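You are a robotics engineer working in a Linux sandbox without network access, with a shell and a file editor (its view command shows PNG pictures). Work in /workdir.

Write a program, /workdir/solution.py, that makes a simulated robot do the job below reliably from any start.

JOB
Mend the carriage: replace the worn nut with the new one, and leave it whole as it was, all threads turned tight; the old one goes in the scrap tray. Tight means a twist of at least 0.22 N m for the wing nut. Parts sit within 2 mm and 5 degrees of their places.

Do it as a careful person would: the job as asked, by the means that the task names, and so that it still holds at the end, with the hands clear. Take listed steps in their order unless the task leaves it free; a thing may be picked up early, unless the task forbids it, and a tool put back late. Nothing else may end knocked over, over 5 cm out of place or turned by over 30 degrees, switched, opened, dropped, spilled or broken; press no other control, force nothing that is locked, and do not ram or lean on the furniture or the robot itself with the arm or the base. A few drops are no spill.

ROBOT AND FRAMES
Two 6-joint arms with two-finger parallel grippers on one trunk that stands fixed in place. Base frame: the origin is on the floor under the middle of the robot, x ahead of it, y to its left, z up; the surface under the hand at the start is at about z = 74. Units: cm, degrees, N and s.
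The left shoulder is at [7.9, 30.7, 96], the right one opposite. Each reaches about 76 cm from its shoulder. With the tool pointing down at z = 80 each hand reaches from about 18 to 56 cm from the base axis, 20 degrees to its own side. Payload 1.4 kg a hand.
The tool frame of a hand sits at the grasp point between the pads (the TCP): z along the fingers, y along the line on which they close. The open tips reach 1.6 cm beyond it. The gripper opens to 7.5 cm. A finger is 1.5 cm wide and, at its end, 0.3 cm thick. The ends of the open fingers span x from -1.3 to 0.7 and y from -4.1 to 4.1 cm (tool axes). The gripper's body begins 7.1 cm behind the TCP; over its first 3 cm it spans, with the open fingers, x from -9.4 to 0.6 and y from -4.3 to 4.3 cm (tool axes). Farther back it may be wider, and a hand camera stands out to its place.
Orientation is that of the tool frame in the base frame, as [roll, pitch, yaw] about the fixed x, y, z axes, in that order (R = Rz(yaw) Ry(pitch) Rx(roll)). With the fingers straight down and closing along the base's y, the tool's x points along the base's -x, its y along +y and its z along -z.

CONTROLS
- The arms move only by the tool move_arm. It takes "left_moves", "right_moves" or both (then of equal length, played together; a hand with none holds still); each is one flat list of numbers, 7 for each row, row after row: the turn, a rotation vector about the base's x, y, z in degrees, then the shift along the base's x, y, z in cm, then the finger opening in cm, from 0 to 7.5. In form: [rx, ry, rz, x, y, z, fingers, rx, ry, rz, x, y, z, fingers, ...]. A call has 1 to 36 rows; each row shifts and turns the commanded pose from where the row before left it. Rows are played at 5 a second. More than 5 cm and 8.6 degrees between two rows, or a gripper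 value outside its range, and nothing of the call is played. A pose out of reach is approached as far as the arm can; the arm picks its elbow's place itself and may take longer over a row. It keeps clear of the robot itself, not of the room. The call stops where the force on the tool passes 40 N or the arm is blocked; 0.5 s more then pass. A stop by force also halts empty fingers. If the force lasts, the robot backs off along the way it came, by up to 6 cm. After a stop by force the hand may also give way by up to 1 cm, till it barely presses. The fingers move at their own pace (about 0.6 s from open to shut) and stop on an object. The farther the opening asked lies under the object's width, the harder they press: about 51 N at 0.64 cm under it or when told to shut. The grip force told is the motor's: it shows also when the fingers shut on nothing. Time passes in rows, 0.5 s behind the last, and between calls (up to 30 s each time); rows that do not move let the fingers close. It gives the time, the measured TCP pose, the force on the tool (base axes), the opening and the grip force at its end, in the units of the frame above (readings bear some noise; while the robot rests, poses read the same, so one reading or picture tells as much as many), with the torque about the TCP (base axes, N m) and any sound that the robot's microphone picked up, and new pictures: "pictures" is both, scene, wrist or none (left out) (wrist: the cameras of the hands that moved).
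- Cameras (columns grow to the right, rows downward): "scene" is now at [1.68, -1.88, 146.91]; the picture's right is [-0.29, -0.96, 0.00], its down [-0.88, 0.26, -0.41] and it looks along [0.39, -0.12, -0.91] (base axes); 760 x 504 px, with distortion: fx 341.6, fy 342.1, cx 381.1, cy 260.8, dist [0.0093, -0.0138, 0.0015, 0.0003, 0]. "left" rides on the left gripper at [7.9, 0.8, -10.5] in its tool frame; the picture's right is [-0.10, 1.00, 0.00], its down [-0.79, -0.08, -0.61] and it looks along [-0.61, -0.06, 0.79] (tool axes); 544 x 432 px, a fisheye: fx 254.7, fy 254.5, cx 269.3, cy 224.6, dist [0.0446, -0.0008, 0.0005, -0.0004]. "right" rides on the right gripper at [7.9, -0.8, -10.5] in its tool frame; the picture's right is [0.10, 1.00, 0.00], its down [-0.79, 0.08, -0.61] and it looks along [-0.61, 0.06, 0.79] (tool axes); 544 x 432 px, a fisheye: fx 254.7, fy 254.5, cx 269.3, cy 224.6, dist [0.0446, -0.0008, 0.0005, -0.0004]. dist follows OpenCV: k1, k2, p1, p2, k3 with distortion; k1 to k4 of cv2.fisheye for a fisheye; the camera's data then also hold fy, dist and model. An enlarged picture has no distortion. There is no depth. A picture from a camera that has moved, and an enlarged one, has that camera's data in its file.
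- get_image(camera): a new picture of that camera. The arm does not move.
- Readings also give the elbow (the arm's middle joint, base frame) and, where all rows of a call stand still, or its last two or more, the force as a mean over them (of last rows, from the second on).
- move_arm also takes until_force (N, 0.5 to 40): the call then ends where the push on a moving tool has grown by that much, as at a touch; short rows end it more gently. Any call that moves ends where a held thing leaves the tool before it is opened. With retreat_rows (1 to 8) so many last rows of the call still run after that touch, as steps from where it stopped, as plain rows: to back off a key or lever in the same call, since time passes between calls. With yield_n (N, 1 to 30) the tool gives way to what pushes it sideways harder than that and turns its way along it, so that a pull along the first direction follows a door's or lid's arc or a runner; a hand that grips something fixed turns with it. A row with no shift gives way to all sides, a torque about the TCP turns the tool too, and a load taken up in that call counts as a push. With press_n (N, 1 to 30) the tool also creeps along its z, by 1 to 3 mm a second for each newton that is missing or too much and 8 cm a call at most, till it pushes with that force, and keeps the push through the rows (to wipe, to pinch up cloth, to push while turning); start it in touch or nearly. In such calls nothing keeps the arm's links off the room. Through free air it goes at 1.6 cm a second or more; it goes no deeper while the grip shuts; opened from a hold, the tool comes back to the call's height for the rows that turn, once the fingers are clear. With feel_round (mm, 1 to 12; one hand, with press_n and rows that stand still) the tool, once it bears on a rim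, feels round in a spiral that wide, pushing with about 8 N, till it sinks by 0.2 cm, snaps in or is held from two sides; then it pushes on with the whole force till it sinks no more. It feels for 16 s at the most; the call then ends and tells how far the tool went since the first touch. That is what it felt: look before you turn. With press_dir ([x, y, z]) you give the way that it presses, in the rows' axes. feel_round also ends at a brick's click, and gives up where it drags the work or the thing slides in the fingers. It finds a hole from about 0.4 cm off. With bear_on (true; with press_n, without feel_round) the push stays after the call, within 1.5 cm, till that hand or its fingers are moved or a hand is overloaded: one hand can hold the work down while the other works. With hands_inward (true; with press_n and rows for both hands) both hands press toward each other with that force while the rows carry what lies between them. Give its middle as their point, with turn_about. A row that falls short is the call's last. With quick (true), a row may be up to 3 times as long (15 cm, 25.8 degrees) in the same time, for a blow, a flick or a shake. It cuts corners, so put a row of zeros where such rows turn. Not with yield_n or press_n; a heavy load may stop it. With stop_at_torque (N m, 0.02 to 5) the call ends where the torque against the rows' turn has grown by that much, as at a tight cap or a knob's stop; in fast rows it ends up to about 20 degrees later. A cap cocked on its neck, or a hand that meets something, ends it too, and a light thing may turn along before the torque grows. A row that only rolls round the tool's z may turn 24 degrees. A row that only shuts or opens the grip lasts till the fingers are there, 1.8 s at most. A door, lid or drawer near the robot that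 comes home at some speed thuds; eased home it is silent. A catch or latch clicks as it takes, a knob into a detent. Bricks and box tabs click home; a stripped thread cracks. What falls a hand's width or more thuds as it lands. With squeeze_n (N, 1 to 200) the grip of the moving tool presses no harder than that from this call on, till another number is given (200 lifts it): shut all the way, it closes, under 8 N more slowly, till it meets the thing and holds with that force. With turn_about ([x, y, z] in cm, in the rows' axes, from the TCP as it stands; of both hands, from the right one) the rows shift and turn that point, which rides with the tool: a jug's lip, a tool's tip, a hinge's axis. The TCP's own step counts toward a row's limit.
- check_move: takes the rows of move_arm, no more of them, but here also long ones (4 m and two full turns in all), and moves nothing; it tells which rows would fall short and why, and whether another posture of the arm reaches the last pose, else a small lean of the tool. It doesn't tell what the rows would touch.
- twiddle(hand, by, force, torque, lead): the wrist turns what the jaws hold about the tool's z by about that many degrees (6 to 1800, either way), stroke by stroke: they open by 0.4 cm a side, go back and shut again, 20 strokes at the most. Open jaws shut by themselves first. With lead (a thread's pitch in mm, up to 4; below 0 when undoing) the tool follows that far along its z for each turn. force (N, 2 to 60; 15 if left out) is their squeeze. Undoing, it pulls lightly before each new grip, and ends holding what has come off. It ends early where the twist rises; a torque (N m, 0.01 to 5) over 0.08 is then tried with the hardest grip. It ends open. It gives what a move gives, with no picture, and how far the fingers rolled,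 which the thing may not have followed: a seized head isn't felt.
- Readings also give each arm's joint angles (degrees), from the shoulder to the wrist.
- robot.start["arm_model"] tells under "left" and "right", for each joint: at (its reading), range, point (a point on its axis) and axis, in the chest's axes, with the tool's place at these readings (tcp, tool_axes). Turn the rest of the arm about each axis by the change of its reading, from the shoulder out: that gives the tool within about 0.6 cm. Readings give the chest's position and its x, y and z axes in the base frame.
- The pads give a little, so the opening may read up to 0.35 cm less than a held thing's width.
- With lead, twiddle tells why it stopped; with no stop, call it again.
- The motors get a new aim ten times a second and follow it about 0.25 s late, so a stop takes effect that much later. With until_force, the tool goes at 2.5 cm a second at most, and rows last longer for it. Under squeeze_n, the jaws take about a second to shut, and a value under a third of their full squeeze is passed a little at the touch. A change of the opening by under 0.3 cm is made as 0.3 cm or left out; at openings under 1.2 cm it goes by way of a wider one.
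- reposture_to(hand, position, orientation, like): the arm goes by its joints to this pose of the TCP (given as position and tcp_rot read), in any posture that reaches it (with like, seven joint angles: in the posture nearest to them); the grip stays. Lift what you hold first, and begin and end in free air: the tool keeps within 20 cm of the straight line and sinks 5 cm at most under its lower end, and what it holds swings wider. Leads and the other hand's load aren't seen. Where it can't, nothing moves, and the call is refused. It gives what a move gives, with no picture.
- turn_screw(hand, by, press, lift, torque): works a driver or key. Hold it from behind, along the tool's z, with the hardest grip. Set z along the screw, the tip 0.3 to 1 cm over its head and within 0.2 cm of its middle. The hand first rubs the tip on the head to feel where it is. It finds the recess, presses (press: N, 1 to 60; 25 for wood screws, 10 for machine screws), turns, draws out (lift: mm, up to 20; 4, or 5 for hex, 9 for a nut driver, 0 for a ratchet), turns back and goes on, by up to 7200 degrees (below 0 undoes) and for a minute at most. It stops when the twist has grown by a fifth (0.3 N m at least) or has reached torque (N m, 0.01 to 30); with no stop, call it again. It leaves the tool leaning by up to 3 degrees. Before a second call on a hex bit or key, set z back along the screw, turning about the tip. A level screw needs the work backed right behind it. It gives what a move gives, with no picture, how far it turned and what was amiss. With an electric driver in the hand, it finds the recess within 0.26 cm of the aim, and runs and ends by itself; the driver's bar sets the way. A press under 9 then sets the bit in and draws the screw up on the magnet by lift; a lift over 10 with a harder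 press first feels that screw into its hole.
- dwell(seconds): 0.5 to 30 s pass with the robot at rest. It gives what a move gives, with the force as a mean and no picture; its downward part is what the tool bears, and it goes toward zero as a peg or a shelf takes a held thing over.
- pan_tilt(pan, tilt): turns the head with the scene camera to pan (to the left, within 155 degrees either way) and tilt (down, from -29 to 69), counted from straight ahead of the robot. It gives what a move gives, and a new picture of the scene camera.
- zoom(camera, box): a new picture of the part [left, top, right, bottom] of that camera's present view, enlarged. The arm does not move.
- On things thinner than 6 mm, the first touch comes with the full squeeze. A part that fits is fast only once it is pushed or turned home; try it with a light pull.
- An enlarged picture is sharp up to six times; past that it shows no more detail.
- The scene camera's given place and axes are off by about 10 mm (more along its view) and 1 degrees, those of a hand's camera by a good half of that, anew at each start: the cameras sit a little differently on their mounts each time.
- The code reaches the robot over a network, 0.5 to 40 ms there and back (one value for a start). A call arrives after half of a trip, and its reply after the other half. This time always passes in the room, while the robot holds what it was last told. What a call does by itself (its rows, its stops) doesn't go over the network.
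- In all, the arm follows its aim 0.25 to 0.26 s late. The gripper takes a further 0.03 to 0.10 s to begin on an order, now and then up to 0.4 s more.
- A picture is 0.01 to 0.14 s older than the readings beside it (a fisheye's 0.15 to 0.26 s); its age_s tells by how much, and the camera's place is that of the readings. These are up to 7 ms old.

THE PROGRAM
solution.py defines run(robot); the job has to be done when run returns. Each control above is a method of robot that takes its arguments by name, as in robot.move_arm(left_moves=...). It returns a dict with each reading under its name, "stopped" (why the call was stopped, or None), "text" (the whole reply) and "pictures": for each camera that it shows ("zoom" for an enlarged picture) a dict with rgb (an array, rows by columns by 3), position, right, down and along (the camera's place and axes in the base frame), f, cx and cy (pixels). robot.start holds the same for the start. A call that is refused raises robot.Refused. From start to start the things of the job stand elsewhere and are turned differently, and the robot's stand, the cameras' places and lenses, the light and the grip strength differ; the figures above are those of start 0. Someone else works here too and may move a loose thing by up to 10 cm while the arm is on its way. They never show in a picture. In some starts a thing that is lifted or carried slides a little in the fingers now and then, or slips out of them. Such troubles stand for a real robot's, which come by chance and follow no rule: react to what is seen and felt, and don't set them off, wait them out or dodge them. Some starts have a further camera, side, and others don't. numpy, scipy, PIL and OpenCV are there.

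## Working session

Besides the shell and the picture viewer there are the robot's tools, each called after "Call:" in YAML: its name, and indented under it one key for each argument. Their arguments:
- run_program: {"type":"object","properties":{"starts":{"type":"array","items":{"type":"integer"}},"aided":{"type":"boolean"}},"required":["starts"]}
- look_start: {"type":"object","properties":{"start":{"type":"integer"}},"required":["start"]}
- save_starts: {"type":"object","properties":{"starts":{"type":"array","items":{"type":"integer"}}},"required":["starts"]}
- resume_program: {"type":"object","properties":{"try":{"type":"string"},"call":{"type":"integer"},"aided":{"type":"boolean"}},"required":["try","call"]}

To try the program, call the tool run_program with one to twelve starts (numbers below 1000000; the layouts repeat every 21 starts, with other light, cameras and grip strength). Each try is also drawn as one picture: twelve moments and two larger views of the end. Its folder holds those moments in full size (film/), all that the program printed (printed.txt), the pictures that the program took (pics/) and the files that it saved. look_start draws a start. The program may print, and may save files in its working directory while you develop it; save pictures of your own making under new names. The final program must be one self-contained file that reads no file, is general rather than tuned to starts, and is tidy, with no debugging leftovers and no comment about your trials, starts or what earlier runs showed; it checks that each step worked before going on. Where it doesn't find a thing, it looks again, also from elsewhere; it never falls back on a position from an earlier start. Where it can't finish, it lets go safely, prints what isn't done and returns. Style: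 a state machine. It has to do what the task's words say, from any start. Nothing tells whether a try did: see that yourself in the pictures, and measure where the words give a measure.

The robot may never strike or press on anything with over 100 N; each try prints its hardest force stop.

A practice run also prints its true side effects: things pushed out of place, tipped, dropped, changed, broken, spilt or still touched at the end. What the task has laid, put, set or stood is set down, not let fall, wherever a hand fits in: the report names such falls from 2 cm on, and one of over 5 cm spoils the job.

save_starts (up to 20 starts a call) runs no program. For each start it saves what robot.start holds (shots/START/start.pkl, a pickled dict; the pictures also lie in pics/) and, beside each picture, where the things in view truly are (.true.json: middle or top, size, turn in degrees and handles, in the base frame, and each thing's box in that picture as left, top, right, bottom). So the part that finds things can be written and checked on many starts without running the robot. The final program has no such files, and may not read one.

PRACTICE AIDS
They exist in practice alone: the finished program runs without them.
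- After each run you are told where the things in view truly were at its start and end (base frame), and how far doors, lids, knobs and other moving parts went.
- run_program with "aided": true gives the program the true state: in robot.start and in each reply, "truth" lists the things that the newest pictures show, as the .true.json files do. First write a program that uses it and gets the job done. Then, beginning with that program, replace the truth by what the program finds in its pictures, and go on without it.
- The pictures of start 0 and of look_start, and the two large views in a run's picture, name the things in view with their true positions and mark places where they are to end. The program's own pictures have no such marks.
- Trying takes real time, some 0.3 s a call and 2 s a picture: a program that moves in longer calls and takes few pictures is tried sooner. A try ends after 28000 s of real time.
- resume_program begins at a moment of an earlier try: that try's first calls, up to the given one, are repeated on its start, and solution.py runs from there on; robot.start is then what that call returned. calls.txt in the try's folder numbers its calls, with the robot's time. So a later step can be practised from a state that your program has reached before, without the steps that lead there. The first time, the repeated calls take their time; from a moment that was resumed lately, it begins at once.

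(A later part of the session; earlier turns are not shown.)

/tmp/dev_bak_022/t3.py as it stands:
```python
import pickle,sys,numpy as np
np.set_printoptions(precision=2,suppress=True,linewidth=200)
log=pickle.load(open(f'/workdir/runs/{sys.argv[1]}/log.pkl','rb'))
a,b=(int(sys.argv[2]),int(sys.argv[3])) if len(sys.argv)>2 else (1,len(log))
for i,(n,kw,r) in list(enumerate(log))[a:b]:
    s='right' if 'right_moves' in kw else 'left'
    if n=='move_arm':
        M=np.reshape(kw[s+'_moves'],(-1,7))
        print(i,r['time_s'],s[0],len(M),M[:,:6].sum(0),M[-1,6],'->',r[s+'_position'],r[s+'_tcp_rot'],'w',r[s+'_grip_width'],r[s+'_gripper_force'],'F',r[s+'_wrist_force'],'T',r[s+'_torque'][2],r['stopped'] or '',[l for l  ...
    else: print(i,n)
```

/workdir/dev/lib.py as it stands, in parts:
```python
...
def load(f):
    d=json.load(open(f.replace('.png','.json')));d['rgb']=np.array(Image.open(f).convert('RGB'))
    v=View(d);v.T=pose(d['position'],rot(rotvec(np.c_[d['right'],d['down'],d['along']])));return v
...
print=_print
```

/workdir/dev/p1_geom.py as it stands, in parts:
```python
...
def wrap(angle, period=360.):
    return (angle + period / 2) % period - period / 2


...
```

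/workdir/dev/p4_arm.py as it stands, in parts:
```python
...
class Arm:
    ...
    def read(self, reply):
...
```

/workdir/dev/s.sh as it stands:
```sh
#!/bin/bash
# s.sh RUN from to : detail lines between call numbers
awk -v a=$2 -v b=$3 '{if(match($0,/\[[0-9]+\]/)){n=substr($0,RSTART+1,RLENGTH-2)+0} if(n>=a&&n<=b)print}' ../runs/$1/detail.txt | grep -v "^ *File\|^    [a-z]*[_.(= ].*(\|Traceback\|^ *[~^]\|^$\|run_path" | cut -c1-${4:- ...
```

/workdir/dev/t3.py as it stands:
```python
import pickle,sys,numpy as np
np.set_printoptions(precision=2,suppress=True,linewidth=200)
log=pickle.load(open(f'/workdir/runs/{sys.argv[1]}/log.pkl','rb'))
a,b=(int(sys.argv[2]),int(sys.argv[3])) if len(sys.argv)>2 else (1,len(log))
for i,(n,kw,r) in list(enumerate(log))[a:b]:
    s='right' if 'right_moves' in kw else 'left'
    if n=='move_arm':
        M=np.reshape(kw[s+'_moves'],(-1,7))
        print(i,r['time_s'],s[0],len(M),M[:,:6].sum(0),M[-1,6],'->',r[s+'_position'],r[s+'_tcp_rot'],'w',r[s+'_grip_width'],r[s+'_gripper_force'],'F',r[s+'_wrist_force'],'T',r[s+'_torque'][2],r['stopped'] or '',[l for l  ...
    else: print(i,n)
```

Call:
run_program:
  starts: [240,242,246,248,206,225,267,269]
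  aided: true

```text
start 240: the program ran to its end; ended at 2394 s after 1657 calls; force stops 0; side effects: none; picture: runs/045_start240/film.png
truly, at the start (base frame, cm): new nut middle [40.8, 19.6, 76.0], turned 40.0 degrees; keeper plate middle [53.5, 17.0, 78.4], turned -90.0 degrees; wing nut middle [53.5, 23.4, 79.9], turned -90.0 degrees; wing nut middle [53.5, 10.6, 79.9], turned -90.0 degrees; worn nut middle [53.5, 17.0, 79.2], turned -90.0 degrees; scrap tray top [56.0, -19.0, 74.4], turned -93.0 degrees; scrap tray middle [56.0, -19.0, 75.4], turned -93.0 degrees
truly, at the end (base frame, cm): new nut middle [40.8, 19.6, 76.0], turned 40.0 degrees; keeper plate middle [53.5, 17.0, 78.4], turned -90.0 degrees; wing nut middle [53.5, 23.4, 79.9], turned -90.0 degrees; wing nut middle [53.5, 10.6, 80.4], turned 70.0 degrees; worn nut middle [53.5, 17.0, 79.2], turned -90.0 degrees; scrap tray top [56.0, -19.0, 74.4], turned -93.0 degrees; scrap tray middle [56.0, -19.0, 75.4], turned -93.0 degrees; leaflet middle [89.7, 26.8, 87.3], turned -91.0 degrees
OFF 0 162
OFF 1 278
OFF 2 380
OFF 3 469
OFF 4 571
OFF 5 692
OFF 6 795
OFF 7 878
   regrip 966 3.72 [ 0.03  0.12 -0.41]
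   regrip 1003 1.58 [-0.04  0.07 -0.46]
OFF 8 1012
OFF 9 1141
   regrip 1217 1.58 [-0.02  0.01 -0.46]
OFF 10 1240
OFF 11 1369
   regrip 1419 1.58 [-0.04  0.02 -0.35]
OFF 12 1491
   regrip 1572 1.58 [-0.08 -0.03 -0.34]
OFF 13 1584
STOPPED

start 242: the program ran to its end; ended at 2253 s after 1826 calls; force stops 0; side effects: none; picture: runs/045_start242/film.png
truly, at the start (base frame, cm): new nut middle [34.2, 20.6, 76.0], turned 153.0 degrees; keeper plate middle [53.5, 17.0, 78.4], turned -90.0 degrees; wing nut middle [53.5, 23.4, 79.9], turned -90.0 degrees; wing nut middle [53.5, 10.6, 79.9], turned -90.0 degrees; worn nut middle [53.5, 17.0, 79.2], turned -90.0 degrees; scrap tray top [56.0, -19.0, 74.4], turned -93.0 degrees; scrap tray middle [56.0, -19.0, 75.4], turned -93.0 degrees
truly, at the end (base frame, cm): new nut middle [34.2, 20.6, 76.0], turned 153.0 degrees; keeper plate middle [53.5, 17.0, 78.4], turned -90.0 degrees; wing nut middle [53.5, 23.4, 79.9], turned -90.0 degrees; wing nut middle [53.5, 10.6, 80.6], turned 82.0 degrees; worn nut middle [53.5, 17.0, 79.2], turned -90.0 degrees; scrap tray top [56.0, -19.0, 74.4], turned -93.0 degrees; leaflet middle [84.5, 9.1, 87.3], turned -103.0 degrees; scrap tray middle [56.0, -19.0, 75.4], turned -93.0 degrees
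   regrip 229 1.6 [ 0.03 -0.02 -0.36]
OFF 0 257
   regrip 303 1.6 [-0.07  0.   -0.44]
OFF 1 381
   regrip 444 1.6 [-0.21 -0.15 -0.37]
OFF 2 504
OFF 3 598
   regrip 681 1.6 [ 0.08  0.13 -0.37]
OFF 4 694
   regrip 745 1.6 [ 0.05 -0.04 -0.45]
   regrip 792 1.6 [-0.04  0.04 -0.37]
OFF 5 802
OFF 6 892
   regrip 999 1.6 [-0.04  0.01 -0.5 ]
OFF 7 1010
OFF 8 1103
   regrip 1150 1.6 [-0.04 -0.08 -0.34]
OFF 9 1217
   regrip 1279 1.6 [-0.05 -0.02 -0.46]
   regrip 1341 1.6 [ 0.01  0.08 -0.39]
OFF 10 1353
OFF 11 1453
   regrip 1517 1.6 [-0.07  0.01 -0.4 ]
   regrip 1566 3.7 [-0.01 -0.02 -0.45]
   regrip 1582 1.6 [-0.09 -0.04 -0.44]
OFF 12 1611
   regrip 1661 1.6 [-0.06 -0.12 -0.35]
   regrip 1716 1.6 [-0.16 -0.02 -0.41]
OFF 13 1763
STOPPED

start 246: the program ran to its end; ended at 359 s after 266 calls; force stops 0; side effects: carriage wing1 is still touched; picture: runs/045_start246/film.png
truly, at the start (base frame, cm): new nut middle [39.9, 21.6, 76.0], turned 148.0 degrees; keeper plate middle [53.5, 7.0, 78.4], turned -90.0 degrees; wing nut middle [53.5, 13.4, 79.9], turned -90.0 degrees; wing nut middle [53.5, 0.6, 79.9], turned -90.0 degrees; worn nut middle [53.5, 7.0, 79.2], turned -90.0 degrees; scrap tray top [56.0, -29.0, 74.4], turned -93.0 degrees; scrap tray middle [56.0, -29.0, 75.4], turned -93.0 degrees
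truly, at the end (base frame, cm): new nut middle [39.9, 21.6, 76.0], turned 148.0 degrees; keeper plate middle [53.5, 7.0, 78.4], turned -90.0 degrees; wing nut middle [53.5, 13.4, 79.9], turned -90.0 degrees; wing nut middle [53.1, 0.4, 82.1], turned -130.0 degrees; worn nut middle [53.5, 7.0, 79.2], turned -90.0 degrees; scrap tray top [56.0, -29.0, 74.4], turned -93.0 degrees; scrap tray middle [56.0, -29.0, 75.4], turned -93.0 degrees; leaflet middle [84.9, 14.1, 87.3], turned -103.0 degrees
   regrip 237 0.0 [-3.88 -1.79 -2.79]
   regrip 245 1.55 [-0.33 -0.12 -0.43]
OFF 0 259
FAILED 1 266 the wing nut is not seen in the fingers
STOPPED

start 248: the program ran to its end; ended at 2218 s after 1793 calls; force stops 0; side effects: none; picture: runs/045_start248/film.png
truly, at the start (base frame, cm): new nut middle [53.1, 32.8, 76.0], turned 135.0 degrees; keeper plate middle [53.5, 12.0, 78.4], turned -90.0 degrees; wing nut middle [53.5, 18.4, 79.9], turned -90.0 degrees; wing nut middle [53.5, 5.6, 79.9], turned -90.0 degrees; worn nut middle [53.5, 12.0, 79.2], turned -90.0 degrees; scrap tray top [56.0, -24.0, 74.4], turned -93.0 degrees; scrap tray middle [56.0, -24.0, 75.4], turned -93.0 degrees; leaflet middle [74.1, 12.6, 87.3], turned -78.0 degrees
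truly, at the end (base frame, cm): new nut middle [53.1, 32.8, 76.0], turned 135.0 degrees; keeper plate middle [53.5, 12.0, 78.4], turned -90.0 degrees; wing nut middle [53.5, 18.4, 79.9], turned -90.0 degrees; wing nut middle [53.5, 5.6, 80.5], turned 98.0 degrees; worn nut middle [53.5, 12.0, 79.2], turned -90.0 degrees; scrap tray top [56.0, -24.0, 74.4], turned -93.0 degrees; leaflet middle [74.1, 12.6, 87.3], turned -78.0 degrees; scrap tray middle [56.0, -24.0, 75.4], turned -93.0 degrees
   regrip 186 1.6 [ 0.01  0.1  -0.42]
OFF 0 262
OFF 1 354
   regrip 459 1.6 [-0.11  0.12 -0.53]
OFF 2 469
   regrip 572 1.6 [ 0.07  0.18 -0.45]
OFF 3 583
   regrip 644 1.6 [-0.04  0.03 -0.51]
   regrip 700 3.7 [-0.13  0.01 -0.4 ]
OFF 4 718
   regrip 775 3.7 [ 0.14  0.06 -0.36]
OFF 5 819
   regrip 875 3.7 [-0.05 -0.04 -0.35]
   regrip 910 1.6 [-0.01  0.14 -0.55]
   regrip 937 1.6 [-0.05  0.04 -0.38]
OFF 6 947
   regrip 1015 1.6 [ 0.03  0.14 -0.38]
   regrip 1034 3.7 [-0.03  0.02 -0.56]
   regrip 1048 1.6 [ 0.    0.11 -0.48]
OFF 7 1059
   regrip 1122 1.6 [ 0.05  0.01 -0.45]
   regrip 1147 1.6 [ 0.03  0.03 -0.56]
OFF 8 1179
OFF 9 1267
OFF 10 1362
   regrip 1417 1.6 [-0.01 -0.05 -0.36]
   regrip 1463 1.6 [-0.11  0.06 -0.35]
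OFF 11 1490
   regrip 1537 1.6 [ 0.02  0.04 -0.34]
   regrip 1579 1.6 [ 0.04  0.04 -0.41]
   regrip 1596 3.7 [-0.01 -0.04 -0.41]
   regrip 1609 1.6 [-0.07 -0.   -0.4 ]
OFF 12 1620
   regrip 1671 1.6 [-0.06 -0.13 -0.34]
OFF 13 1723
   regrip 1765 1.6 [ 0.11  0.05 -0.36]
STOPPED

start 206: the program ran to its end; ended at 2370 s after 1898 calls; force stops 0; side effects: none; picture: runs/045_start206/film.png
truly, at the start (base frame, cm): new nut middle [53.1, 32.8, 76.0], turned 135.0 degrees; keeper plate middle [53.5, 12.0, 78.4], turned -90.0 degrees; wing nut middle [53.5, 18.4, 79.9], turned -90.0 degrees; wing nut middle [53.5, 5.6, 79.9], turned -90.0 degrees; worn nut middle [53.5, 12.0, 79.2], turned -90.0 degrees; scrap tray top [56.0, -24.0, 74.4], turned -93.0 degrees; scrap tray middle [56.0, -24.0, 75.4], turned -93.0 degrees
truly, at the end (base frame, cm): new nut middle [53.1, 32.8, 76.0], turned 135.0 degrees; keeper plate middle [53.5, 12.0, 78.4], turned -90.0 degrees; wing nut middle [53.5, 18.4, 79.9], turned -90.0 degrees; wing nut middle [53.5, 5.6, 80.6], turned -173.0 degrees; worn nut middle [53.5, 12.0, 79.2], turned -90.0 degrees; scrap tray top [56.0, -24.0, 74.4], turned -93.0 degrees; leaflet middle [74.1, 12.5, 87.3], turned -78.0 degrees; scrap tray middle [56.0, -24.0, 75.4], turned -93.0 degrees
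   regrip 231 1.6 [-0.02  0.11 -0.34]
OFF 0 279
OFF 1 368
   regrip 432 1.58 [ 0.01 -0.   -0.53]
   regrip 499 1.6 [-0.03  0.05 -0.41]
OFF 2 509
   regrip 594 1.6 [-0.01  0.16 -0.44]
OFF 3 605
   regrip 706 3.71 [ 0.03 -0.03 -0.48]
   regrip 719 1.6 [-0.02  0.1  -0.53]
OFF 4 748
   regrip 798 1.6 [-0.03 -0.06 -0.45]
OFF 5 874
   regrip 933 1.6 [ 0.02  0.04 -0.46]
   regrip 981 1.6 [ 0.07  0.16 -0.36]
OFF 6 1013
   regrip 1083 1.6 [-0.03  0.   -0.52]
   regrip 1110 1.6 [ 0.02  0.11 -0.39]
OFF 7 1162
   regrip 1220 1.6 [ 0.02 -0.13 -0.37]
OFF 8 1270
   regrip 1341 3.71 [-0.02  0.13 -0.38]
OFF 9 1364
   regrip 1413 1.6 [-0.06  0.18 -0.38]
   regrip 1460 1.6 [-0.08  0.08 -0.4 ]
OFF 10 1471
   regrip 1584 3.71 [ 0.09  0.05 -0.35]
OFF 11 1603
OFF 12 1696
   regrip 1747 3.71 [-0.03 -0.05 -0.46]
   regrip 1760 1.6 [ 0.02  0.05 -0.41]
   regrip 1807 1.6 [ 0.02  0.23 -0.33]
OFF 13 1836
   regrip 1888 3.71 [-0.1  -0.01 -0.38]
STOPPED

start 225: the program ran to its end; ended at 2222 s after 1842 calls; force stops 0; side effects: none; picture: runs/045_start225/film.png
truly, at the start (base frame, cm): new nut middle [39.9, 21.6, 76.0], turned 148.0 degrees; keeper plate middle [53.5, 7.0, 78.4], turned -90.0 degrees; wing nut middle [53.5, 13.4, 79.9], turned -90.0 degrees; wing nut middle [53.5, 0.6, 79.9], turned -90.0 degrees; worn nut middle [53.5, 7.0, 79.2], turned -90.0 degrees; scrap tray top [56.0, -29.0, 74.4], turned -93.0 degrees
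truly, at the end (base frame, cm): new nut middle [39.9, 21.6, 76.0], turned 148.0 degrees; keeper plate middle [53.5, 7.0, 78.4], turned -90.0 degrees; wing nut middle [53.5, 13.4, 79.9], turned -90.0 degrees; wing nut middle [53.5, 0.6, 80.6], turned 169.0 degrees; worn nut middle [53.5, 7.0, 79.2], turned -90.0 degrees; scrap tray top [56.0, -29.0, 74.4], turned -93.0 degrees; scrap tray middle [56.0, -29.0, 75.4], turned -93.0 degrees; leaflet middle [84.9, 14.1, 87.3], turned -103.0 degrees
OFF 0 252
   regrip 301 1.59 [-0.04 -0.02 -0.34]
OFF 1 386
OFF 2 495
OFF 3 620
   regrip 679 3.7 [-0.01 -0.02 -0.34]
   regrip 737 1.59 [-0.06  0.02 -0.36]
OFF 4 765
   regrip 826 1.59 [ 0.02 -0.06 -0.38]
OFF 5 877
OFF 6 991
OFF 7 1119
OFF 8 1227
OFF 9 1321
   regrip 1392 3.7 [-0.09  0.08 -0.43]
OFF 10 1415
   regrip 1462 1.59 [ 0.01  0.05 -0.35]
   regrip 1477 3.7 [ 0.04  0.05 -0.33]
OFF 11 1520
OFF 12 1647
   regrip 1733 0.0 [-0.2  -0.08 -0.9 ]
OFF 13 1763
   regrip 1826 1.59 [-0.01 -0.01 -0.37]
   regrip 1831 1.59 [-0.03 -0.09 -0.36]
STOPPED

start 267: the program ran to its end; ended at 2283 s after 1837 calls; force stops 0; side effects: none; picture: runs/045_start267/film.png
truly, at the start (base frame, cm): new nut middle [39.9, 21.7, 76.0], turned 148.0 degrees; keeper plate middle [53.5, 7.0, 78.4], turned -90.0 degrees; wing nut middle [53.5, 13.4, 79.9], turned -90.0 degrees; wing nut middle [53.5, 0.6, 79.9], turned -90.0 degrees; worn nut middle [53.5, 7.0, 79.2], turned -90.0 degrees; scrap tray top [56.0, -29.0, 74.4], turned -93.0 degrees; scrap tray middle [56.0, -29.0, 75.4], turned -93.0 degrees
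truly, at the end (base frame, cm): new nut middle [39.9, 21.7, 76.0], turned 148.0 degrees; keeper plate middle [53.5, 7.0, 78.4], turned -90.0 degrees; wing nut middle [53.5, 13.4, 79.9], turned -90.0 degrees; wing nut middle [53.5, 0.6, 80.5], turned 79.0 degrees; worn nut middle [53.5, 7.0, 79.2], turned -90.0 degrees; scrap tray top [56.0, -29.0, 74.4], turned -93.0 degrees; scrap tray middle [56.0, -29.0, 75.4], turned -93.0 degrees; leaflet middle [84.8, 14.2, 87.3], turned -103.0 degrees
OFF 0 266
   regrip 314 1.59 [-0.08  0.1  -0.49]
OFF 1 383
OFF 2 474
OFF 3 570
   regrip 651 1.59 [-0.11  0.11 -0.38]
OFF 4 681
OFF 5 832
OFF 6 949
OFF 7 1072
OFF 8 1179
   regrip 1255 1.59 [-0.2   0.14 -0.39]
OFF 9 1285
   regrip 1332 1.59 [-0.05  0.01 -0.35]
   regrip 1393 1.59 [-0.08  0.12 -0.37]
OFF 10 1404
   regrip 1461 1.59 [ 0.04 -0.05 -0.34]
   regrip 1465 0.3 [ 0.05  0.13 -0.86]
OFF 11 1514
   regrip 1571 3.7 [ 0.01 -0.07 -0.43]
   regrip 1647 1.59 [-0.05  0.02 -0.37]
OFF 12 1657
OFF 13 1763
STOPPED

start 269: the program ran to its end; ended at 2136 s after 1731 calls; force stops 0; side effects: none; picture: runs/045_start269/film.png
truly, at the start (base frame, cm): new nut middle [53.1, 32.8, 76.0], turned 135.0 degrees; keeper plate middle [53.5, 12.0, 78.4], turned -90.0 degrees; wing nut middle [53.5, 18.4, 79.9], turned -90.0 degrees; wing nut middle [53.5, 5.6, 79.9], turned -90.0 degrees; worn nut middle [53.5, 12.0, 79.2], turned -90.0 degrees; scrap tray top [56.0, -24.0, 74.4], turned -93.0 degrees; scrap tray middle [56.0, -24.0, 75.4], turned -93.0 degrees
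truly, at the end (base frame, cm): new nut middle [53.1, 32.8, 76.0], turned 135.0 degrees; keeper plate middle [53.5, 12.0, 78.4], turned -90.0 degrees; wing nut middle [53.5, 18.4, 79.9], turned -90.0 degrees; wing nut middle [53.5, 5.6, 80.5], turned 99.0 degrees; worn nut middle [53.5, 12.0, 79.2], turned -90.0 degrees; scrap tray top [56.0, -24.0, 74.4], turned -93.0 degrees; leaflet middle [74.1, 12.6, 87.3], turned -78.0 degrees; scrap tray middle [56.0, -24.0, 75.4], turned -93.0 degrees
   regrip 254 1.57 [-0.08  0.05 -0.57]
OFF 0 266
OFF 1 360
OFF 2 451
   regrip 498 1.59 [-0.03 -0.04 -0.39]
OFF 3 550
OFF 4 677
OFF 5 766
   regrip 823 3.71 [-0.09 -0.19 -0.35]
   regrip 847 3.71 [-0.02 -0.03 -0.38]
   regrip 876 3.71 [-0.02  0.01 -0.34]
OFF 6 897
   regrip 949 1.59 [-0.07 -0.14 -0.47]
   regrip 994 1.59 [ 0.04  0.08 -0.34]
OFF 7 1005
   regrip 1125 1.59 [ 0.03  0.12 -0.36]
OFF 8 1138
   regrip 1187 1.57 [-0.01 -0.01 -0.54]
OFF 9 1246
OFF 10 1342
   regrip 1402 1.59 [-0.01 -0.1  -0.35]
OFF 11 1454
   regrip 1498 1.59 [-0.03  0.04 -0.4 ]
OFF 12 1568
   regrip 1649 1.57 [ 0.02  0.03 -0.56]
OFF 13 1662
   regrip 1721 1.59 [-0.02 -0.01 -0.37]
STOPPED
```

```bash
cd /workdir/dev && python3 t3.py 045_start246 222 267 | cut -c1-220; ./s.sh 045_start246 215 267 200
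```

```text
222 305.4 r 1 [0. 0. 0. 0. 0. 0.] 5.4 -> [53.24, 0.07, 81.71] [178.2, 30.5, -99.4] w 5.39 0.0 F [2.5, 0.8, -0.9] T -0.02  []
223 307.6 r 8 [  1.89   2.02 -90.64  -0.33   1.11   0.56] 5.4 -> [52.87, 1.42, 82.42] [174.9, 30.9, 168.8] w 5.39 0.0 F [-1.6, -0.8, 0.7] T 0.02  []
224 dwell
225 zoom
226 310.4 r 4 [-0.11  0.28 -1.   -0.06 -0.03 -0.11] 5.4 -> [52.85, 1.41, 82.37] [174.9, 30.2, 167.7] w 5.39 0.1 F [-0.7, -1.5, 0.6] T 0.02  []
227 311.7 r 1 [0. 0. 0. 0. 0. 0.] 0.0 -> [52.9, 1.32, 82.32] [175.1, 30.5, 167.6] w 3.75 28.0 F [1.4, 1.1, 1.2] T -0.01  []
228 314.9 r 13 [-1.79 -2.25 91.61  0.38 -1.09 -1.19] 0.0 -> [53.22, 0.21, 82.2] [178.2, 31.2, -99.3] w 3.75 28.1 F [-8.7, -5.3, 2.2] T -0.09  []
229 315.8 r 1 [0. 0. 0. 0. 0. 0.] 5.4 -> [53.38, 0.37, 82.26] [178.7, 31.5, -99.1] w 5.42 0.0 F [-1.6, -0.5, 1.9] T -0.01  []
230 318.4 r 8 [  1.91   1.98 -89.98  -0.33   1.11  -0.3 ] 5.4 -> [49.9, 0.54, 79.87] [179.7, 24.7, 173.6] w 5.49 0.0 F [-7.5, -3.0, 2.4] T 0.09  []
231 dwell
232 zoom
233 321.2 r 4 [ 1.14 -0.91 -0.92  0.98  0.42  1.03] 5.4 -> [49.96, 0.54, 79.95] [-179.5, 23.7, 173.6] w 5.49 0.0 F [-7.8, -3.1, 0.3] T 0.12  []
234 322.5 r 4 [ 1.17 -0.9  -0.91  0.98  0.43  1.03] 5.4 -> [50.0, 0.58, 80.06] [-179.1, 22.3, 173.1] w 5.49 0.1 F [-6.6, -1.3, -0.7] T 0.13  []
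235 323.8 r 4 [ 1.2  -0.89 -0.88  0.98  0.41  1.03] 5.4 -> [50.05, 0.6, 80.12] [-178.3, 21.1, 172.9] w 5.49 0.2 F [-10.1, -3.9, -2.6] T 0.15  []
236 325.2 r 4 [ 1.14 -0.92 -0.52  0.98  0.41  1.03] 5.4 -> [50.2, 0.72, 80.36] [-178.1, 19.8, 172.8] w 5.49 0.0 F [-10.1, -4.3, -3.1] T 0.18  []
237 327.6 r 1 [0. 0. 0. 0. 0. 0.] 0.0 -> [56.7, 3.23, 84.89] [168.6, 32.8, 162.8] w 0.0 35.8 F [5.5, 3.6, 0.5] T 0.04  []
238 328.7 r 1 [0. 0. 0. 0. 0. 0.] 5.4 -> [56.73, 3.0, 84.6] [169.0, 32.7, 162.9] w 5.36 0.2 F [1.9, 1.3, -0.3] T 0.0  []
239 dwell
240 zoom
241 331.4 r 4 [-1.09  0.91  0.99 -0.96 -1.07 -1.03] 5.4 -> [55.63, 2.03, 83.31] [170.6, 32.1, 164.5] w 5.36 0.1 F [6.2, 3.8, -0.9] T -0.02  []
242 332.7 r 4 [-1.09  0.91  0.99 -0.97 -0.73 -1.03] 5.4 -> [54.73, 1.36, 82.23] [172.2, 31.5, 166.5] w 5.36 0.1 F [2.5, 1.1, 0.0] T 0.01  []
243 334.0 r 4 [-1.07  0.84  0.99 -1.   -0.23 -0.17] 5.4 -> [53.82, 0.9, 82.07] [173.5, 30.8, 168.1] w 5.36 0.1 F [-0.6, -0.9, -0.3] T -0.03  []
244 335.4 r 4 [-1.02  0.22  0.98 -0.73  0.11 -0.03] 5.4 -> [53.19, 1.12, 82.17] [174.6, 30.7, 169.6] w 5.36 0.1 F [1.7, 0.8, 0.1] T 0.01  []
245 337.7 r 1 [0. 0. 0. 0. 0. 0.] 0.0 -> [53.23, 1.18, 82.47] [174.3, 31.3, 169.7] w 1.55 30.5 F [2.6, 3.0, 0.2] T 0.01  []
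246 338.6 r 1 [0. 0. 0. 0. 0. 0.] 5.4 -> [53.11, 1.16, 82.33] [174.5, 31.1, 169.8] w 5.36 0.1 F [1.4, 1.8, 0.2] T -0.03  []
247 dwell
248 zoom
249 341.3 r 4 [-0.46  0.43  1.   -0.21 -0.06 -0.3 ] 5.4 -> [52.85, 1.11, 82.17] [175.2, 30.7, 170.9] w 5.36 0.0 F [-5.9, -4.9, 0.7] T 0.05  []
250 342.6 r 4 [-0.07  0.12  1.   -0.01 -0.03 -0.14] 5.4 -> [52.99, 1.09, 82.2] [175.3, 30.9, 171.9] w 5.36 0.2 F [1.3, 0.1, -0.7] T -0.03  []
251 343.9 r 4 [-0.01  0.24  1.   -0.12 -0.01 -0.17] 5.4 -> [52.72, 1.04, 81.71] [175.8, 30.4, 173.3] w 5.36 0.1 F [-1.8, -0.9, 0.0] T 0.02  []
252 345.3 r 4 [ 0.26 -0.15  1.    0.08  0.03  0.32] 5.4 -> [52.73, 1.08, 81.86] [175.5, 30.5, 173.8] w 5.36 0.0 F [2.4, 2.1, -0.9] T -0.02  []
253 347.4 r 1 [0. 0. 0. 0. 0. 0.] 0.0 -> [52.83, 1.12, 82.06] [175.0, 30.5, 174.0] w 1.58 28.9 F [-0.6, -0.4, 0.5] T -0.04  []
254 350.4 r 12 [-1.87 -1.82 85.12  0.38 -0.86 -0.14] 0.0 -> [53.33, 0.04, 82.17] [178.0, 30.3, -100.0] w 1.55 28.4 F [5.4, 2.3, 0.5] T -0.04  []
255 352.2 r 6 [-0.    0.    0.    0.01 -0.    2.3 ] 0.0 -> [53.35, 0.17, 84.32] [178.2, 30.4, -99.5] w 1.55 29.0 F [-8.0, -3.7, -1.2] T -0.07  []
256 353.4 r 1 [0. 0. 0. 0. 0. 0.] 0.0 -> [53.38, 0.18, 84.44] [178.3, 30.4, -99.3] w 1.55 50.0 F [0.5, 0.2, 1.1] T -0.03  []
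257 dwell
258 zoom
259 zoom
260 get_image
261 357.8 r 9 [  0.38   2.03 -46.58  -0.75   0.42  -0.21] 0.0 -> [52.34, 0.5, 83.63] [175.4, 29.5, -146.9] w 1.55 49.6 F [-1.6, -1.6, -0.8] T 0.01  []
262 dwell
263 zoom
264 zoom
265 zoom
266 zoom
  [215] r wing nut 140 0.87 [ 0.02 -6.41  5.39] h84.7 t0.4  [([53.5, 0.6, 80.5], -6.0, 0)]
    grip yaw -8 hub w 1.58 h 0.590 lag [ 0.    0.   -0.08] t 298.1
    [220] tug 0.16 F [-4.6, -2.4, -5.2]
  [225] r wing nut 167 0.85 [ 0.01 -6.42  5.43] h173.5 t0.2  [([53.5, 0.6, 80.6], 84.0, 0)]
    grip yaw -9 tips w 3.75 h 0.625 lag [0.   0.   0.25] t 311.7
  [232] r carriage 88 0.99 off [-0.05  0.08 -0.49  0.22 -0.2   0.02]
  [232] r wing nut 114 0.81 [ 0.02 -6.43  5.46] h85.5 t0.5  [([53.5, 0.6, 80.6], 176.0, 0)]
   regrip 237 0.0 [-3.88 -1.79 -2.79]
  [240] r wing nut 128 0.87 [-0.   -6.43  5.44] h101.0 t0.6  [([53.5, 0.6, 80.6], -169.0, 0)]
   regrip 245 1.55 [-0.33 -0.12 -0.43]
  [248] r wing nut 125 0.86 [ 0.02 -6.42  5.46] h100.9 t0.4  [([53.5, 0.6, 80.6], -169.0, 0)]
    grip yaw 8 hub w 1.58 h 0.657 lag [ 0.    0.   -0.34] t 347.4
    [255] tug 2.15 F [-8.0, -3.7, -1.2]
  [258] r wing nut 44 0.38 [ 0.07 -6.04  7.72] h170.7 t4.4 held, slid [-0.76 -4.41 -4.61  0.12 -0.23 -0.04] [([53.6, 0.7, 83.0], -83.0, 0)]
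  [259] r wing nut 53 0.50 [ 0.18 -6.9   9.14] h177.3 t20.3 held, slid [20.61  2.81  1.96 -0.06  0.6   1.39] [([53.6, 0.7, 83.0], -83.0, 0)]
OFF 0 259
  [265] r wing nut 37 0.35 [ 0.24 -5.99  6.48] h124.3 t2.4 held, slid [ 1.32 -0.25 -4.7   0.01 -0.82 -0.4 ] [([53.1, 0.4, 82.1], -130.0, 1)]
  [266] r wing nut 50 0.44 [-0.79 -6.82  7.14] h132.0 t11.6 held, slid [10.91  2.8   2.85  0.03  0.51  0.24] [([53.1, 0.4, 82.1], -130.0, 1)]
FAILED 1 266 the wing nut is not seen in the fingers
  TB hand_for < hand_for < insert < cycles
STOPPED
```

```bash
cd /workdir/dev && cat > t28.py <<'EOF'
# z lag through the strokes
exec(open('lib.py').read())
import sys
def lags(run):
    log=pickle.load(open(f'/workdir/runs/{run}/log.pkl','rb'))
    aim={s:np.array(log[0][2][s+'_position']) for s in('left','right')};out=[]
    for i,(n,kw,r) in enumerate(log):
        if n!='move_arm': continue
        s='right' if 'right_moves' in kw else 'left';M=np.reshape(kw[s+'_moves'],(-1,7))
        aim[s]=aim[s]+M[:,3:6].sum(0);p=np.array(r[s+'_position'])
        if r['stopped'] or 'out of reach' in r['text']: aim[s]=p
        kind='swing' if kw.get('quick') else 'turn' if 'stop_at_torque' in kw else 'close' if 'squeeze_n' in kw else 'open' if len(M)==1 else 'move'
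        out.append((i,kind,wrap(r[s+'_tcp_rot'][2]-180),p,p-aim[s],r[s+'_grip_width']))
    return out
if __name__=='__main__':
    a,b=int(sys.argv[2]),int(sys.argv[3])
    for i,k,y,p,l,w in lags(sys.argv[1]):
        if a<=i<=b and k!='move': print(i,f'{k:6s}{y:6.0f} z {p[2]:.2f}',l,w)
EOF
python3 t28.py 045_start246 150 256; echo; python3 t28.py 045_start248 190 262
```

```text
152 close    -11 z 82.07 [0.17 0.02 0.25] 3.72
153 turn      81 z 82.05 [ 0.11 -0.01  0.33] 3.72
154 open      81 z 82.09 [0.1  0.01 0.37] 5.42
155 swing    -11 z 81.61 [ 0.05 -0.01  0.31] 5.42
158 close    -11 z 81.62 [0.1  0.07 0.32] 1.58
159 turn      80 z 81.49 [ 0.07 -0.01  0.2 ] 1.58
160 open      81 z 81.51 [0.05 0.01 0.22] 5.39
161 swing    -11 z 82.07 [0.06 0.02 0.26] 5.39
167 close    -14 z 81.99 [ 0.03 -0.01  0.11] 3.75
168 turn      81 z 81.96 [ 0.08 -0.23  0.09] 3.75
169 open      81 z 82.03 [ 0.04 -0.11  0.16] 5.42
170 swing    -10 z 81.74 [ 0.07 -0.01  0.21] 5.42
173 close    -11 z 81.62 [ 0.07 -0.01  0.09] 1.58
174 turn      81 z 81.62 [ 0.05 -0.03  0.17] 1.58
175 open      81 z 81.63 [0.11 0.01 0.18] 5.39
176 swing    -11 z 82.16 [0.1  0.07 0.23] 5.39
179 close    -11 z 82.13 [ 0.05 -0.02  0.2 ] 3.75
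180 turn      81 z 82.09 [ 0.1  -0.11  0.22] 3.75
181 open      81 z 82.02 [ 0.09 -0.08  0.15] 5.42
182 swing    -11 z 81.90 [ 0.09 -0.    0.28] 5.42
186 close    -12 z 81.58 [ 0.05 -0.04  0.12] 1.61
187 turn      80 z 81.53 [ 0.04 -0.13 -0.06] 1.58
188 open      80 z 81.69 [0.1  0.02 0.1 ] 5.39
189 swing    -11 z 82.39 [0.07 0.11 0.31] 5.39
193 close    -11 z 82.05 [0.12 0.07 0.18] 3.75
194 turn      81 z 82.02 [ 0.06 -0.03  0.23] 3.75
195 open      81 z 81.90 [ 0.05 -0.12  0.11] 5.42
196 swing    -11 z 82.06 [0.1  0.08 0.33] 5.42
201 close    -13 z 81.49 [ 0.08 -0.04 -0.01] 1.61
202 turn      80 z 81.45 [ 0.01 -0.12  0.18] 1.61
205 open      81 z 81.51 [-0.   -0.02  0.24] 5.39
206 swing    -11 z 82.38 [0.17 0.08 0.38] 5.39
210 close    -12 z 82.17 [0.1  0.07 0.27] 3.75
211 turn      80 z 82.03 [ 0.02 -0.05  1.33] 3.75
212 open      80 z 81.21 [-0.17 -0.03  0.51] 5.42
213 swing    -11 z 81.66 [0.13 0.1  0.29] 5.42
218 close    -12 z 81.80 [ 0.08  0.14 -0.05] 1.58
219 turn      80 z 81.73 [ 0.1  -0.35  0.05] 1.58
222 open      81 z 81.71 [ 0.08 -0.18  0.03] 5.39
223 swing    -11 z 82.42 [0.04 0.07 0.18] 5.39
227 close    -12 z 82.32 [0.13 0.   0.2 ] 3.75
228 turn      81 z 82.20 [ 0.07 -0.02  1.26] 3.75
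229 open      81 z 82.26 [0.23 0.14 1.32] 5.42
230 swing     -6 z 79.87 [-2.92 -0.8  -0.77] 5.49
237 close    -17 z 84.89 [-0.04  0.22  0.14] 0.0
238 open     -17 z 84.60 [-0.01 -0.01 -0.15] 5.36
245 close    -10 z 82.47 [ 0.15  0.1  -0.01] 1.55
246 open     -10 z 82.33 [ 0.03  0.08 -0.15] 5.36
253 close     -6 z 82.06 [ 0.    0.1  -0.14] 1.58
254 turn      80 z 82.17 [ 0.12 -0.12  0.11] 1.55
256 close     81 z 84.44 [0.16 0.02 0.08] 1.55

191 close    -59 z 81.34 [-0.18 -0.18  0.27] 1.6
192 turn      30 z 81.41 [-0.12 -0.18  0.19] 1.6
193 open      30 z 81.43 [-0.08 -0.1   0.21] 5.4
194 swing    -59 z 81.82 [-0.03 -0.41  0.34] 5.4
199 close    -61 z 81.92 [-0.01 -0.22  0.32] 3.72
200 turn      30 z 81.86 [-0.04 -0.1   0.3 ] 3.72
201 open      31 z 81.93 [ 0.01 -0.15  0.37] 5.43
202 swing    -59 z 81.52 [-0.04 -0.29  0.54] 5.43
206 close    -59 z 80.96 [-0.13 -0.3   0.13] 1.6
207 turn      30 z 80.87 [-0.09 -0.13  0.32] 1.6
208 open      30 z 80.93 [-0.01 -0.11  0.38] 5.4
209 swing    -60 z 81.86 [ 0.   -0.31  0.5 ] 5.4
215 close    -61 z 82.00 [-0.25 -0.19  0.19] 3.72
216 turn      30 z 81.95 [-0.09 -0.08  1.47] 3.72
217 open      30 z 81.06 [-0.21 -0.04  0.58] 5.42
218 swing    -60 z 81.24 [ 0.03 -0.24  0.4 ] 5.42
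222 close    -60 z 81.01 [-0.12 -0.15 -0.03] 1.6
223 turn      30 z 81.00 [-0.16 -0.2   0.31] 1.6
226 open      30 z 80.84 [-0.07 -0.13  0.15] 5.4
227 swing    -60 z 82.27 [ 0.09 -0.31  0.61] 5.4
232 close    -60 z 81.57 [-0.02 -0.17  0.18] 3.7
233 turn      30 z 81.47 [-0.05 -0.14  1.18] 3.7
234 open      30 z 81.47 [-0.01 -0.16  1.18] 5.42
235 swing    -59 z 80.69 [-0.09 -0.19  0.39] 5.42
241 close    -60 z 81.56 [ 0.03 -0.22  0.46] 1.6
242 turn      30 z 81.48 [-0.01 -0.12  0.56] 1.6
245 open      31 z 81.53 [ 0.08 -0.02  0.61] 5.4
246 swing    -60 z 81.80 [ 0.02 -0.25  0.54] 5.4
250 close    -60 z 81.63 [ 0.01 -0.28  0.32] 3.7
251 turn      30 z 81.54 [-0.02 -0.22  1.26] 3.7
252 open      30 z 81.66 [ 0.02 -0.15  1.38] 5.42
253 swing    -59 z 80.64 [-0.22 -0.24  0.48] 5.42
257 close    -60 z 81.16 [-0.12 -0.33  0.14] 1.6
258 turn      31 z 81.21 [ 0.12 -0.01  0.35] 1.6
260 close     30 z 83.49 [-0.01 -0.18  0.33] 1.58
```

```bash
cd /workdir/dev && grep -c "stopped in row" ../runs/04[345]_*/detail.txt | head -30; grep -h "stopped in row" ../runs/043_*/detail.txt ../runs/032_*/detail.txt | cut -c1-130 | head -20; python3 t28.py 044_start206 60 140; grep "grip yaw" ../runs/045_start206/detail.txt | head -8
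```

```text
../runs/043_start195/detail.txt:2
../runs/043_start210/detail.txt:2
../runs/043_start212/detail.txt:0
../runs/043_start214/detail.txt:2
../runs/043_start215/detail.txt:0
../runs/043_start217/detail.txt:0
../runs/043_start219/detail.txt:0
../runs/043_start221/detail.txt:0
../runs/043_start223/detail.txt:0
../runs/043_start225/detail.txt:1
../runs/043_start227/detail.txt:0
../runs/043_start229/detail.txt:0
../runs/044_start206/detail.txt:0
../runs/044_start221/detail.txt:0
../runs/044_start225/detail.txt:2
../runs/044_start227/detail.txt:0
../runs/045_start206/detail.txt:0
../runs/045_start225/detail.txt:0
../runs/045_start240/detail.txt:0
../runs/045_start242/detail.txt:0
../runs/045_start246/detail.txt:0
../runs/045_start248/detail.txt:0
../runs/045_start267/detail.txt:1
../runs/045_start269/detail.txt:0
   # 487 stopped in row 9 (left hand): the held thing left the tool; the commanded pose is now the measured one
put_on_plate: the left arm was stopped: stopped in row 9 (left hand): the held thing left the tool; the commanded pose is now the 
   # 346 stopped in row 11 (right hand): the held thing left the tool; the commanded pose is now the measured one
take_off_plate: the right arm was stopped: stopped in row 11 (right hand): the held thing left the tool; the commanded pose is now
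   # 350 stopped in row 3 (left hand): the held thing left the tool; the commanded pose is now the measured one
take_off_plate: the left arm was stopped: stopped in row 3 (left hand): the held thing left the tool; the commanded pose is now th
   # 1035 stopped in row 5 (left hand): the torque grew by the amount asked; the commanded pose is now the measured one
   # 325 stopped in row 3 (right hand): the held thing left the tool; the commanded pose is now the measured one
take_off_plate: the right arm was stopped: stopped in row 3 (right hand): the held thing left the tool; the commanded pose is now 
   # 857 stopped in row 4 (left hand): the torque grew by the amount asked; the commanded pose is now the measured one
   # 302 stopped in row 1 (left hand): the force on the tool passed its limit at 40 N (the readings are from after the stop); the 
take_off_wing_nuts: the left arm was stopped: stopped in row 1 (left hand): the force on the tool passed its limit at 40 N (the re
   # 358 stopped in row 1 (left hand): the force on the tool passed its limit at 40 N (the readings are from after the stop); the 
take_off_plate: the left arm was stopped: stopped in row 1 (left hand): the force on the tool passed its limit at 40 N (the readin
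   # 626 stopped in row 3 (left hand): the held thing left the tool; the commanded pose is now the measured one
   # 508 stopped in row 9 (left hand): the held thing left the tool; the commanded pose is now the measured one
seat_new_nut: the left arm was stopped: stopped in row 9 (left hand): the held thing left the tool; the commanded pose is now the 
   # 534 stopped in row 10 (left hand): the held thing left the tool; the commanded pose is now the measured one
seat_new_nut: the left arm was stopped: stopped in row 10 (left hand): the held thing left the tool; the commanded pose is now the
60 swing      3 z 80.95 [0.12 0.02 0.25] 5.45
64 close      3 z 81.06 [-0.01 -0.    0.1 ] 3.71
65 turn      38 z 81.01 [-0.08 -0.01 -0.02] 3.71
66 open      38 z 81.23 [ 0.04 -0.07  0.2 ] 5.4
67 swing    -52 z 80.89 [-0.05 -0.18  0.27] 5.4
71 close    -52 z 80.71 [ 0.   -0.16  0.12] 1.58
72 turn      38 z 80.63 [-0.05 -0.03  0.06] 1.58
73 open      38 z 80.74 [ 0.08 -0.07  0.17] 5.38
74 swing    -52 z 81.32 [ 0.12 -0.16  0.33] 5.38
79 close    -53 z 81.18 [ 0.01 -0.14  0.05] 3.71
80 turn      38 z 81.14 [-0.06 -0.04  0.17] 3.71
81 open      38 z 81.09 [-0.01  0.05  0.12] 5.4
82 swing    -52 z 80.86 [ 0.02 -0.17  0.11] 5.4
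86 close    -52 z 80.69 [ 0.02 -0.12 -0.11] 1.58
87 turn      38 z 80.58 [-0.05 -0.   -0.19] 1.58
88 open      38 z 80.60 [ 0.1  -0.01 -0.17] 5.38
89 swing    -52 z 81.52 [ 0.09 -0.16  0.09] 5.38
93 close    -53 z 81.23 [ 0.07 -0.14  0.03] 3.71
94 turn      38 z 81.10 [-0.05 -0.02 -0.1 ] 3.71
95 open      38 z 81.16 [-0.   -0.04 -0.04] 5.4
96 swing    -52 z 81.08 [ 0.14 -0.09  0.09] 5.4
100 close    -52 z 80.85 [ 0.11 -0.16 -0.03] 1.58
101 turn      38 z 80.78 [-0.05 -0.02 -0.15] 1.58
102 open      38 z 80.83 [ 0.01 -0.   -0.1 ] 5.38
103 swing    -52 z 81.44 [-0.04 -0.18  0.01] 5.38
107 close    -52 z 81.07 [-0.06 -0.13 -0.31] 3.72
108 turn      38 z 81.01 [-0.1  -0.1  -0.31] 3.72
109 open      38 z 81.03 [-0.06 -0.02 -0.29] 5.43
110 swing    -52 z 81.24 [ 0.07 -0.15 -0.07] 5.43
114 close    -52 z 80.89 [ 0.03 -0.13 -0.22] 1.6
115 turn      38 z 80.75 [-0.11 -0.07 -0.14] 1.6
116 open      38 z 80.76 [ 0.07 -0.09 -0.13] 5.39
117 swing    -52 z 81.50 [ 0.18 -0.27 -0.04] 5.39
122 close    -54 z 81.56 [-0.02 -0.28 -0.45] 3.74
123 turn      38 z 81.49 [-0.09 -0.09 -0.42] 3.72
124 open      38 z 81.46 [-0.06 -0.04 -0.45] 5.43
125 swing    -52 z 81.54 [ 0.22 -0.26 -0.  ] 5.43
129 close    -52 z 80.82 [ 0.18 -0.17 -0.3 ] 1.6
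130 turn      38 z 80.64 [-0.09  0.02 -0.57] 1.6
131 open      38 z 80.68 [-0.06  0.05 -0.53] 5.4
132 swing    -52 z 81.79 [ 0.21 -0.2  -0.21] 5.4
137 close    -53 z 81.58 [ 0.09 -0.28 -0.43] 3.75
138 turn      38 z 81.46 [-0.04 -0.02 -0.4 ] 3.72
139 open      38 z 81.49 [ 0.01  0.07 -0.37] 5.43
140 swing    -52 z 81.27 [ 0.2  -0.24 -0.25] 5.43
    grip yaw 2 tips w 3.71 h -0.055 lag [0.  0.  0.1] t 64.0
    grip yaw -53 hub w 1.58 h -0.058 lag [0.  0.  0.1] t 72.4
    grip yaw -53 tips w 3.71 h -0.031 lag [ 0.    0.   -0.04] t 84.0
    grip yaw -53 hub w 1.58 h -0.001 lag [0.   0.   0.07] t 92.4
    grip yaw -54 tips w 3.71 h 0.035 lag [0.   0.   0.06] t 103.0
    grip yaw -53 hub w 1.58 h 0.070 lag [ 0.    0.   -0.59] t 117.3
    grip yaw -54 tips w 3.72 h 0.099 lag [0.   0.   0.05] t 132.2
    grip yaw -52 hub w 1.6 h 0.128 lag [ 0.    0.   -0.14] t 143.7
```

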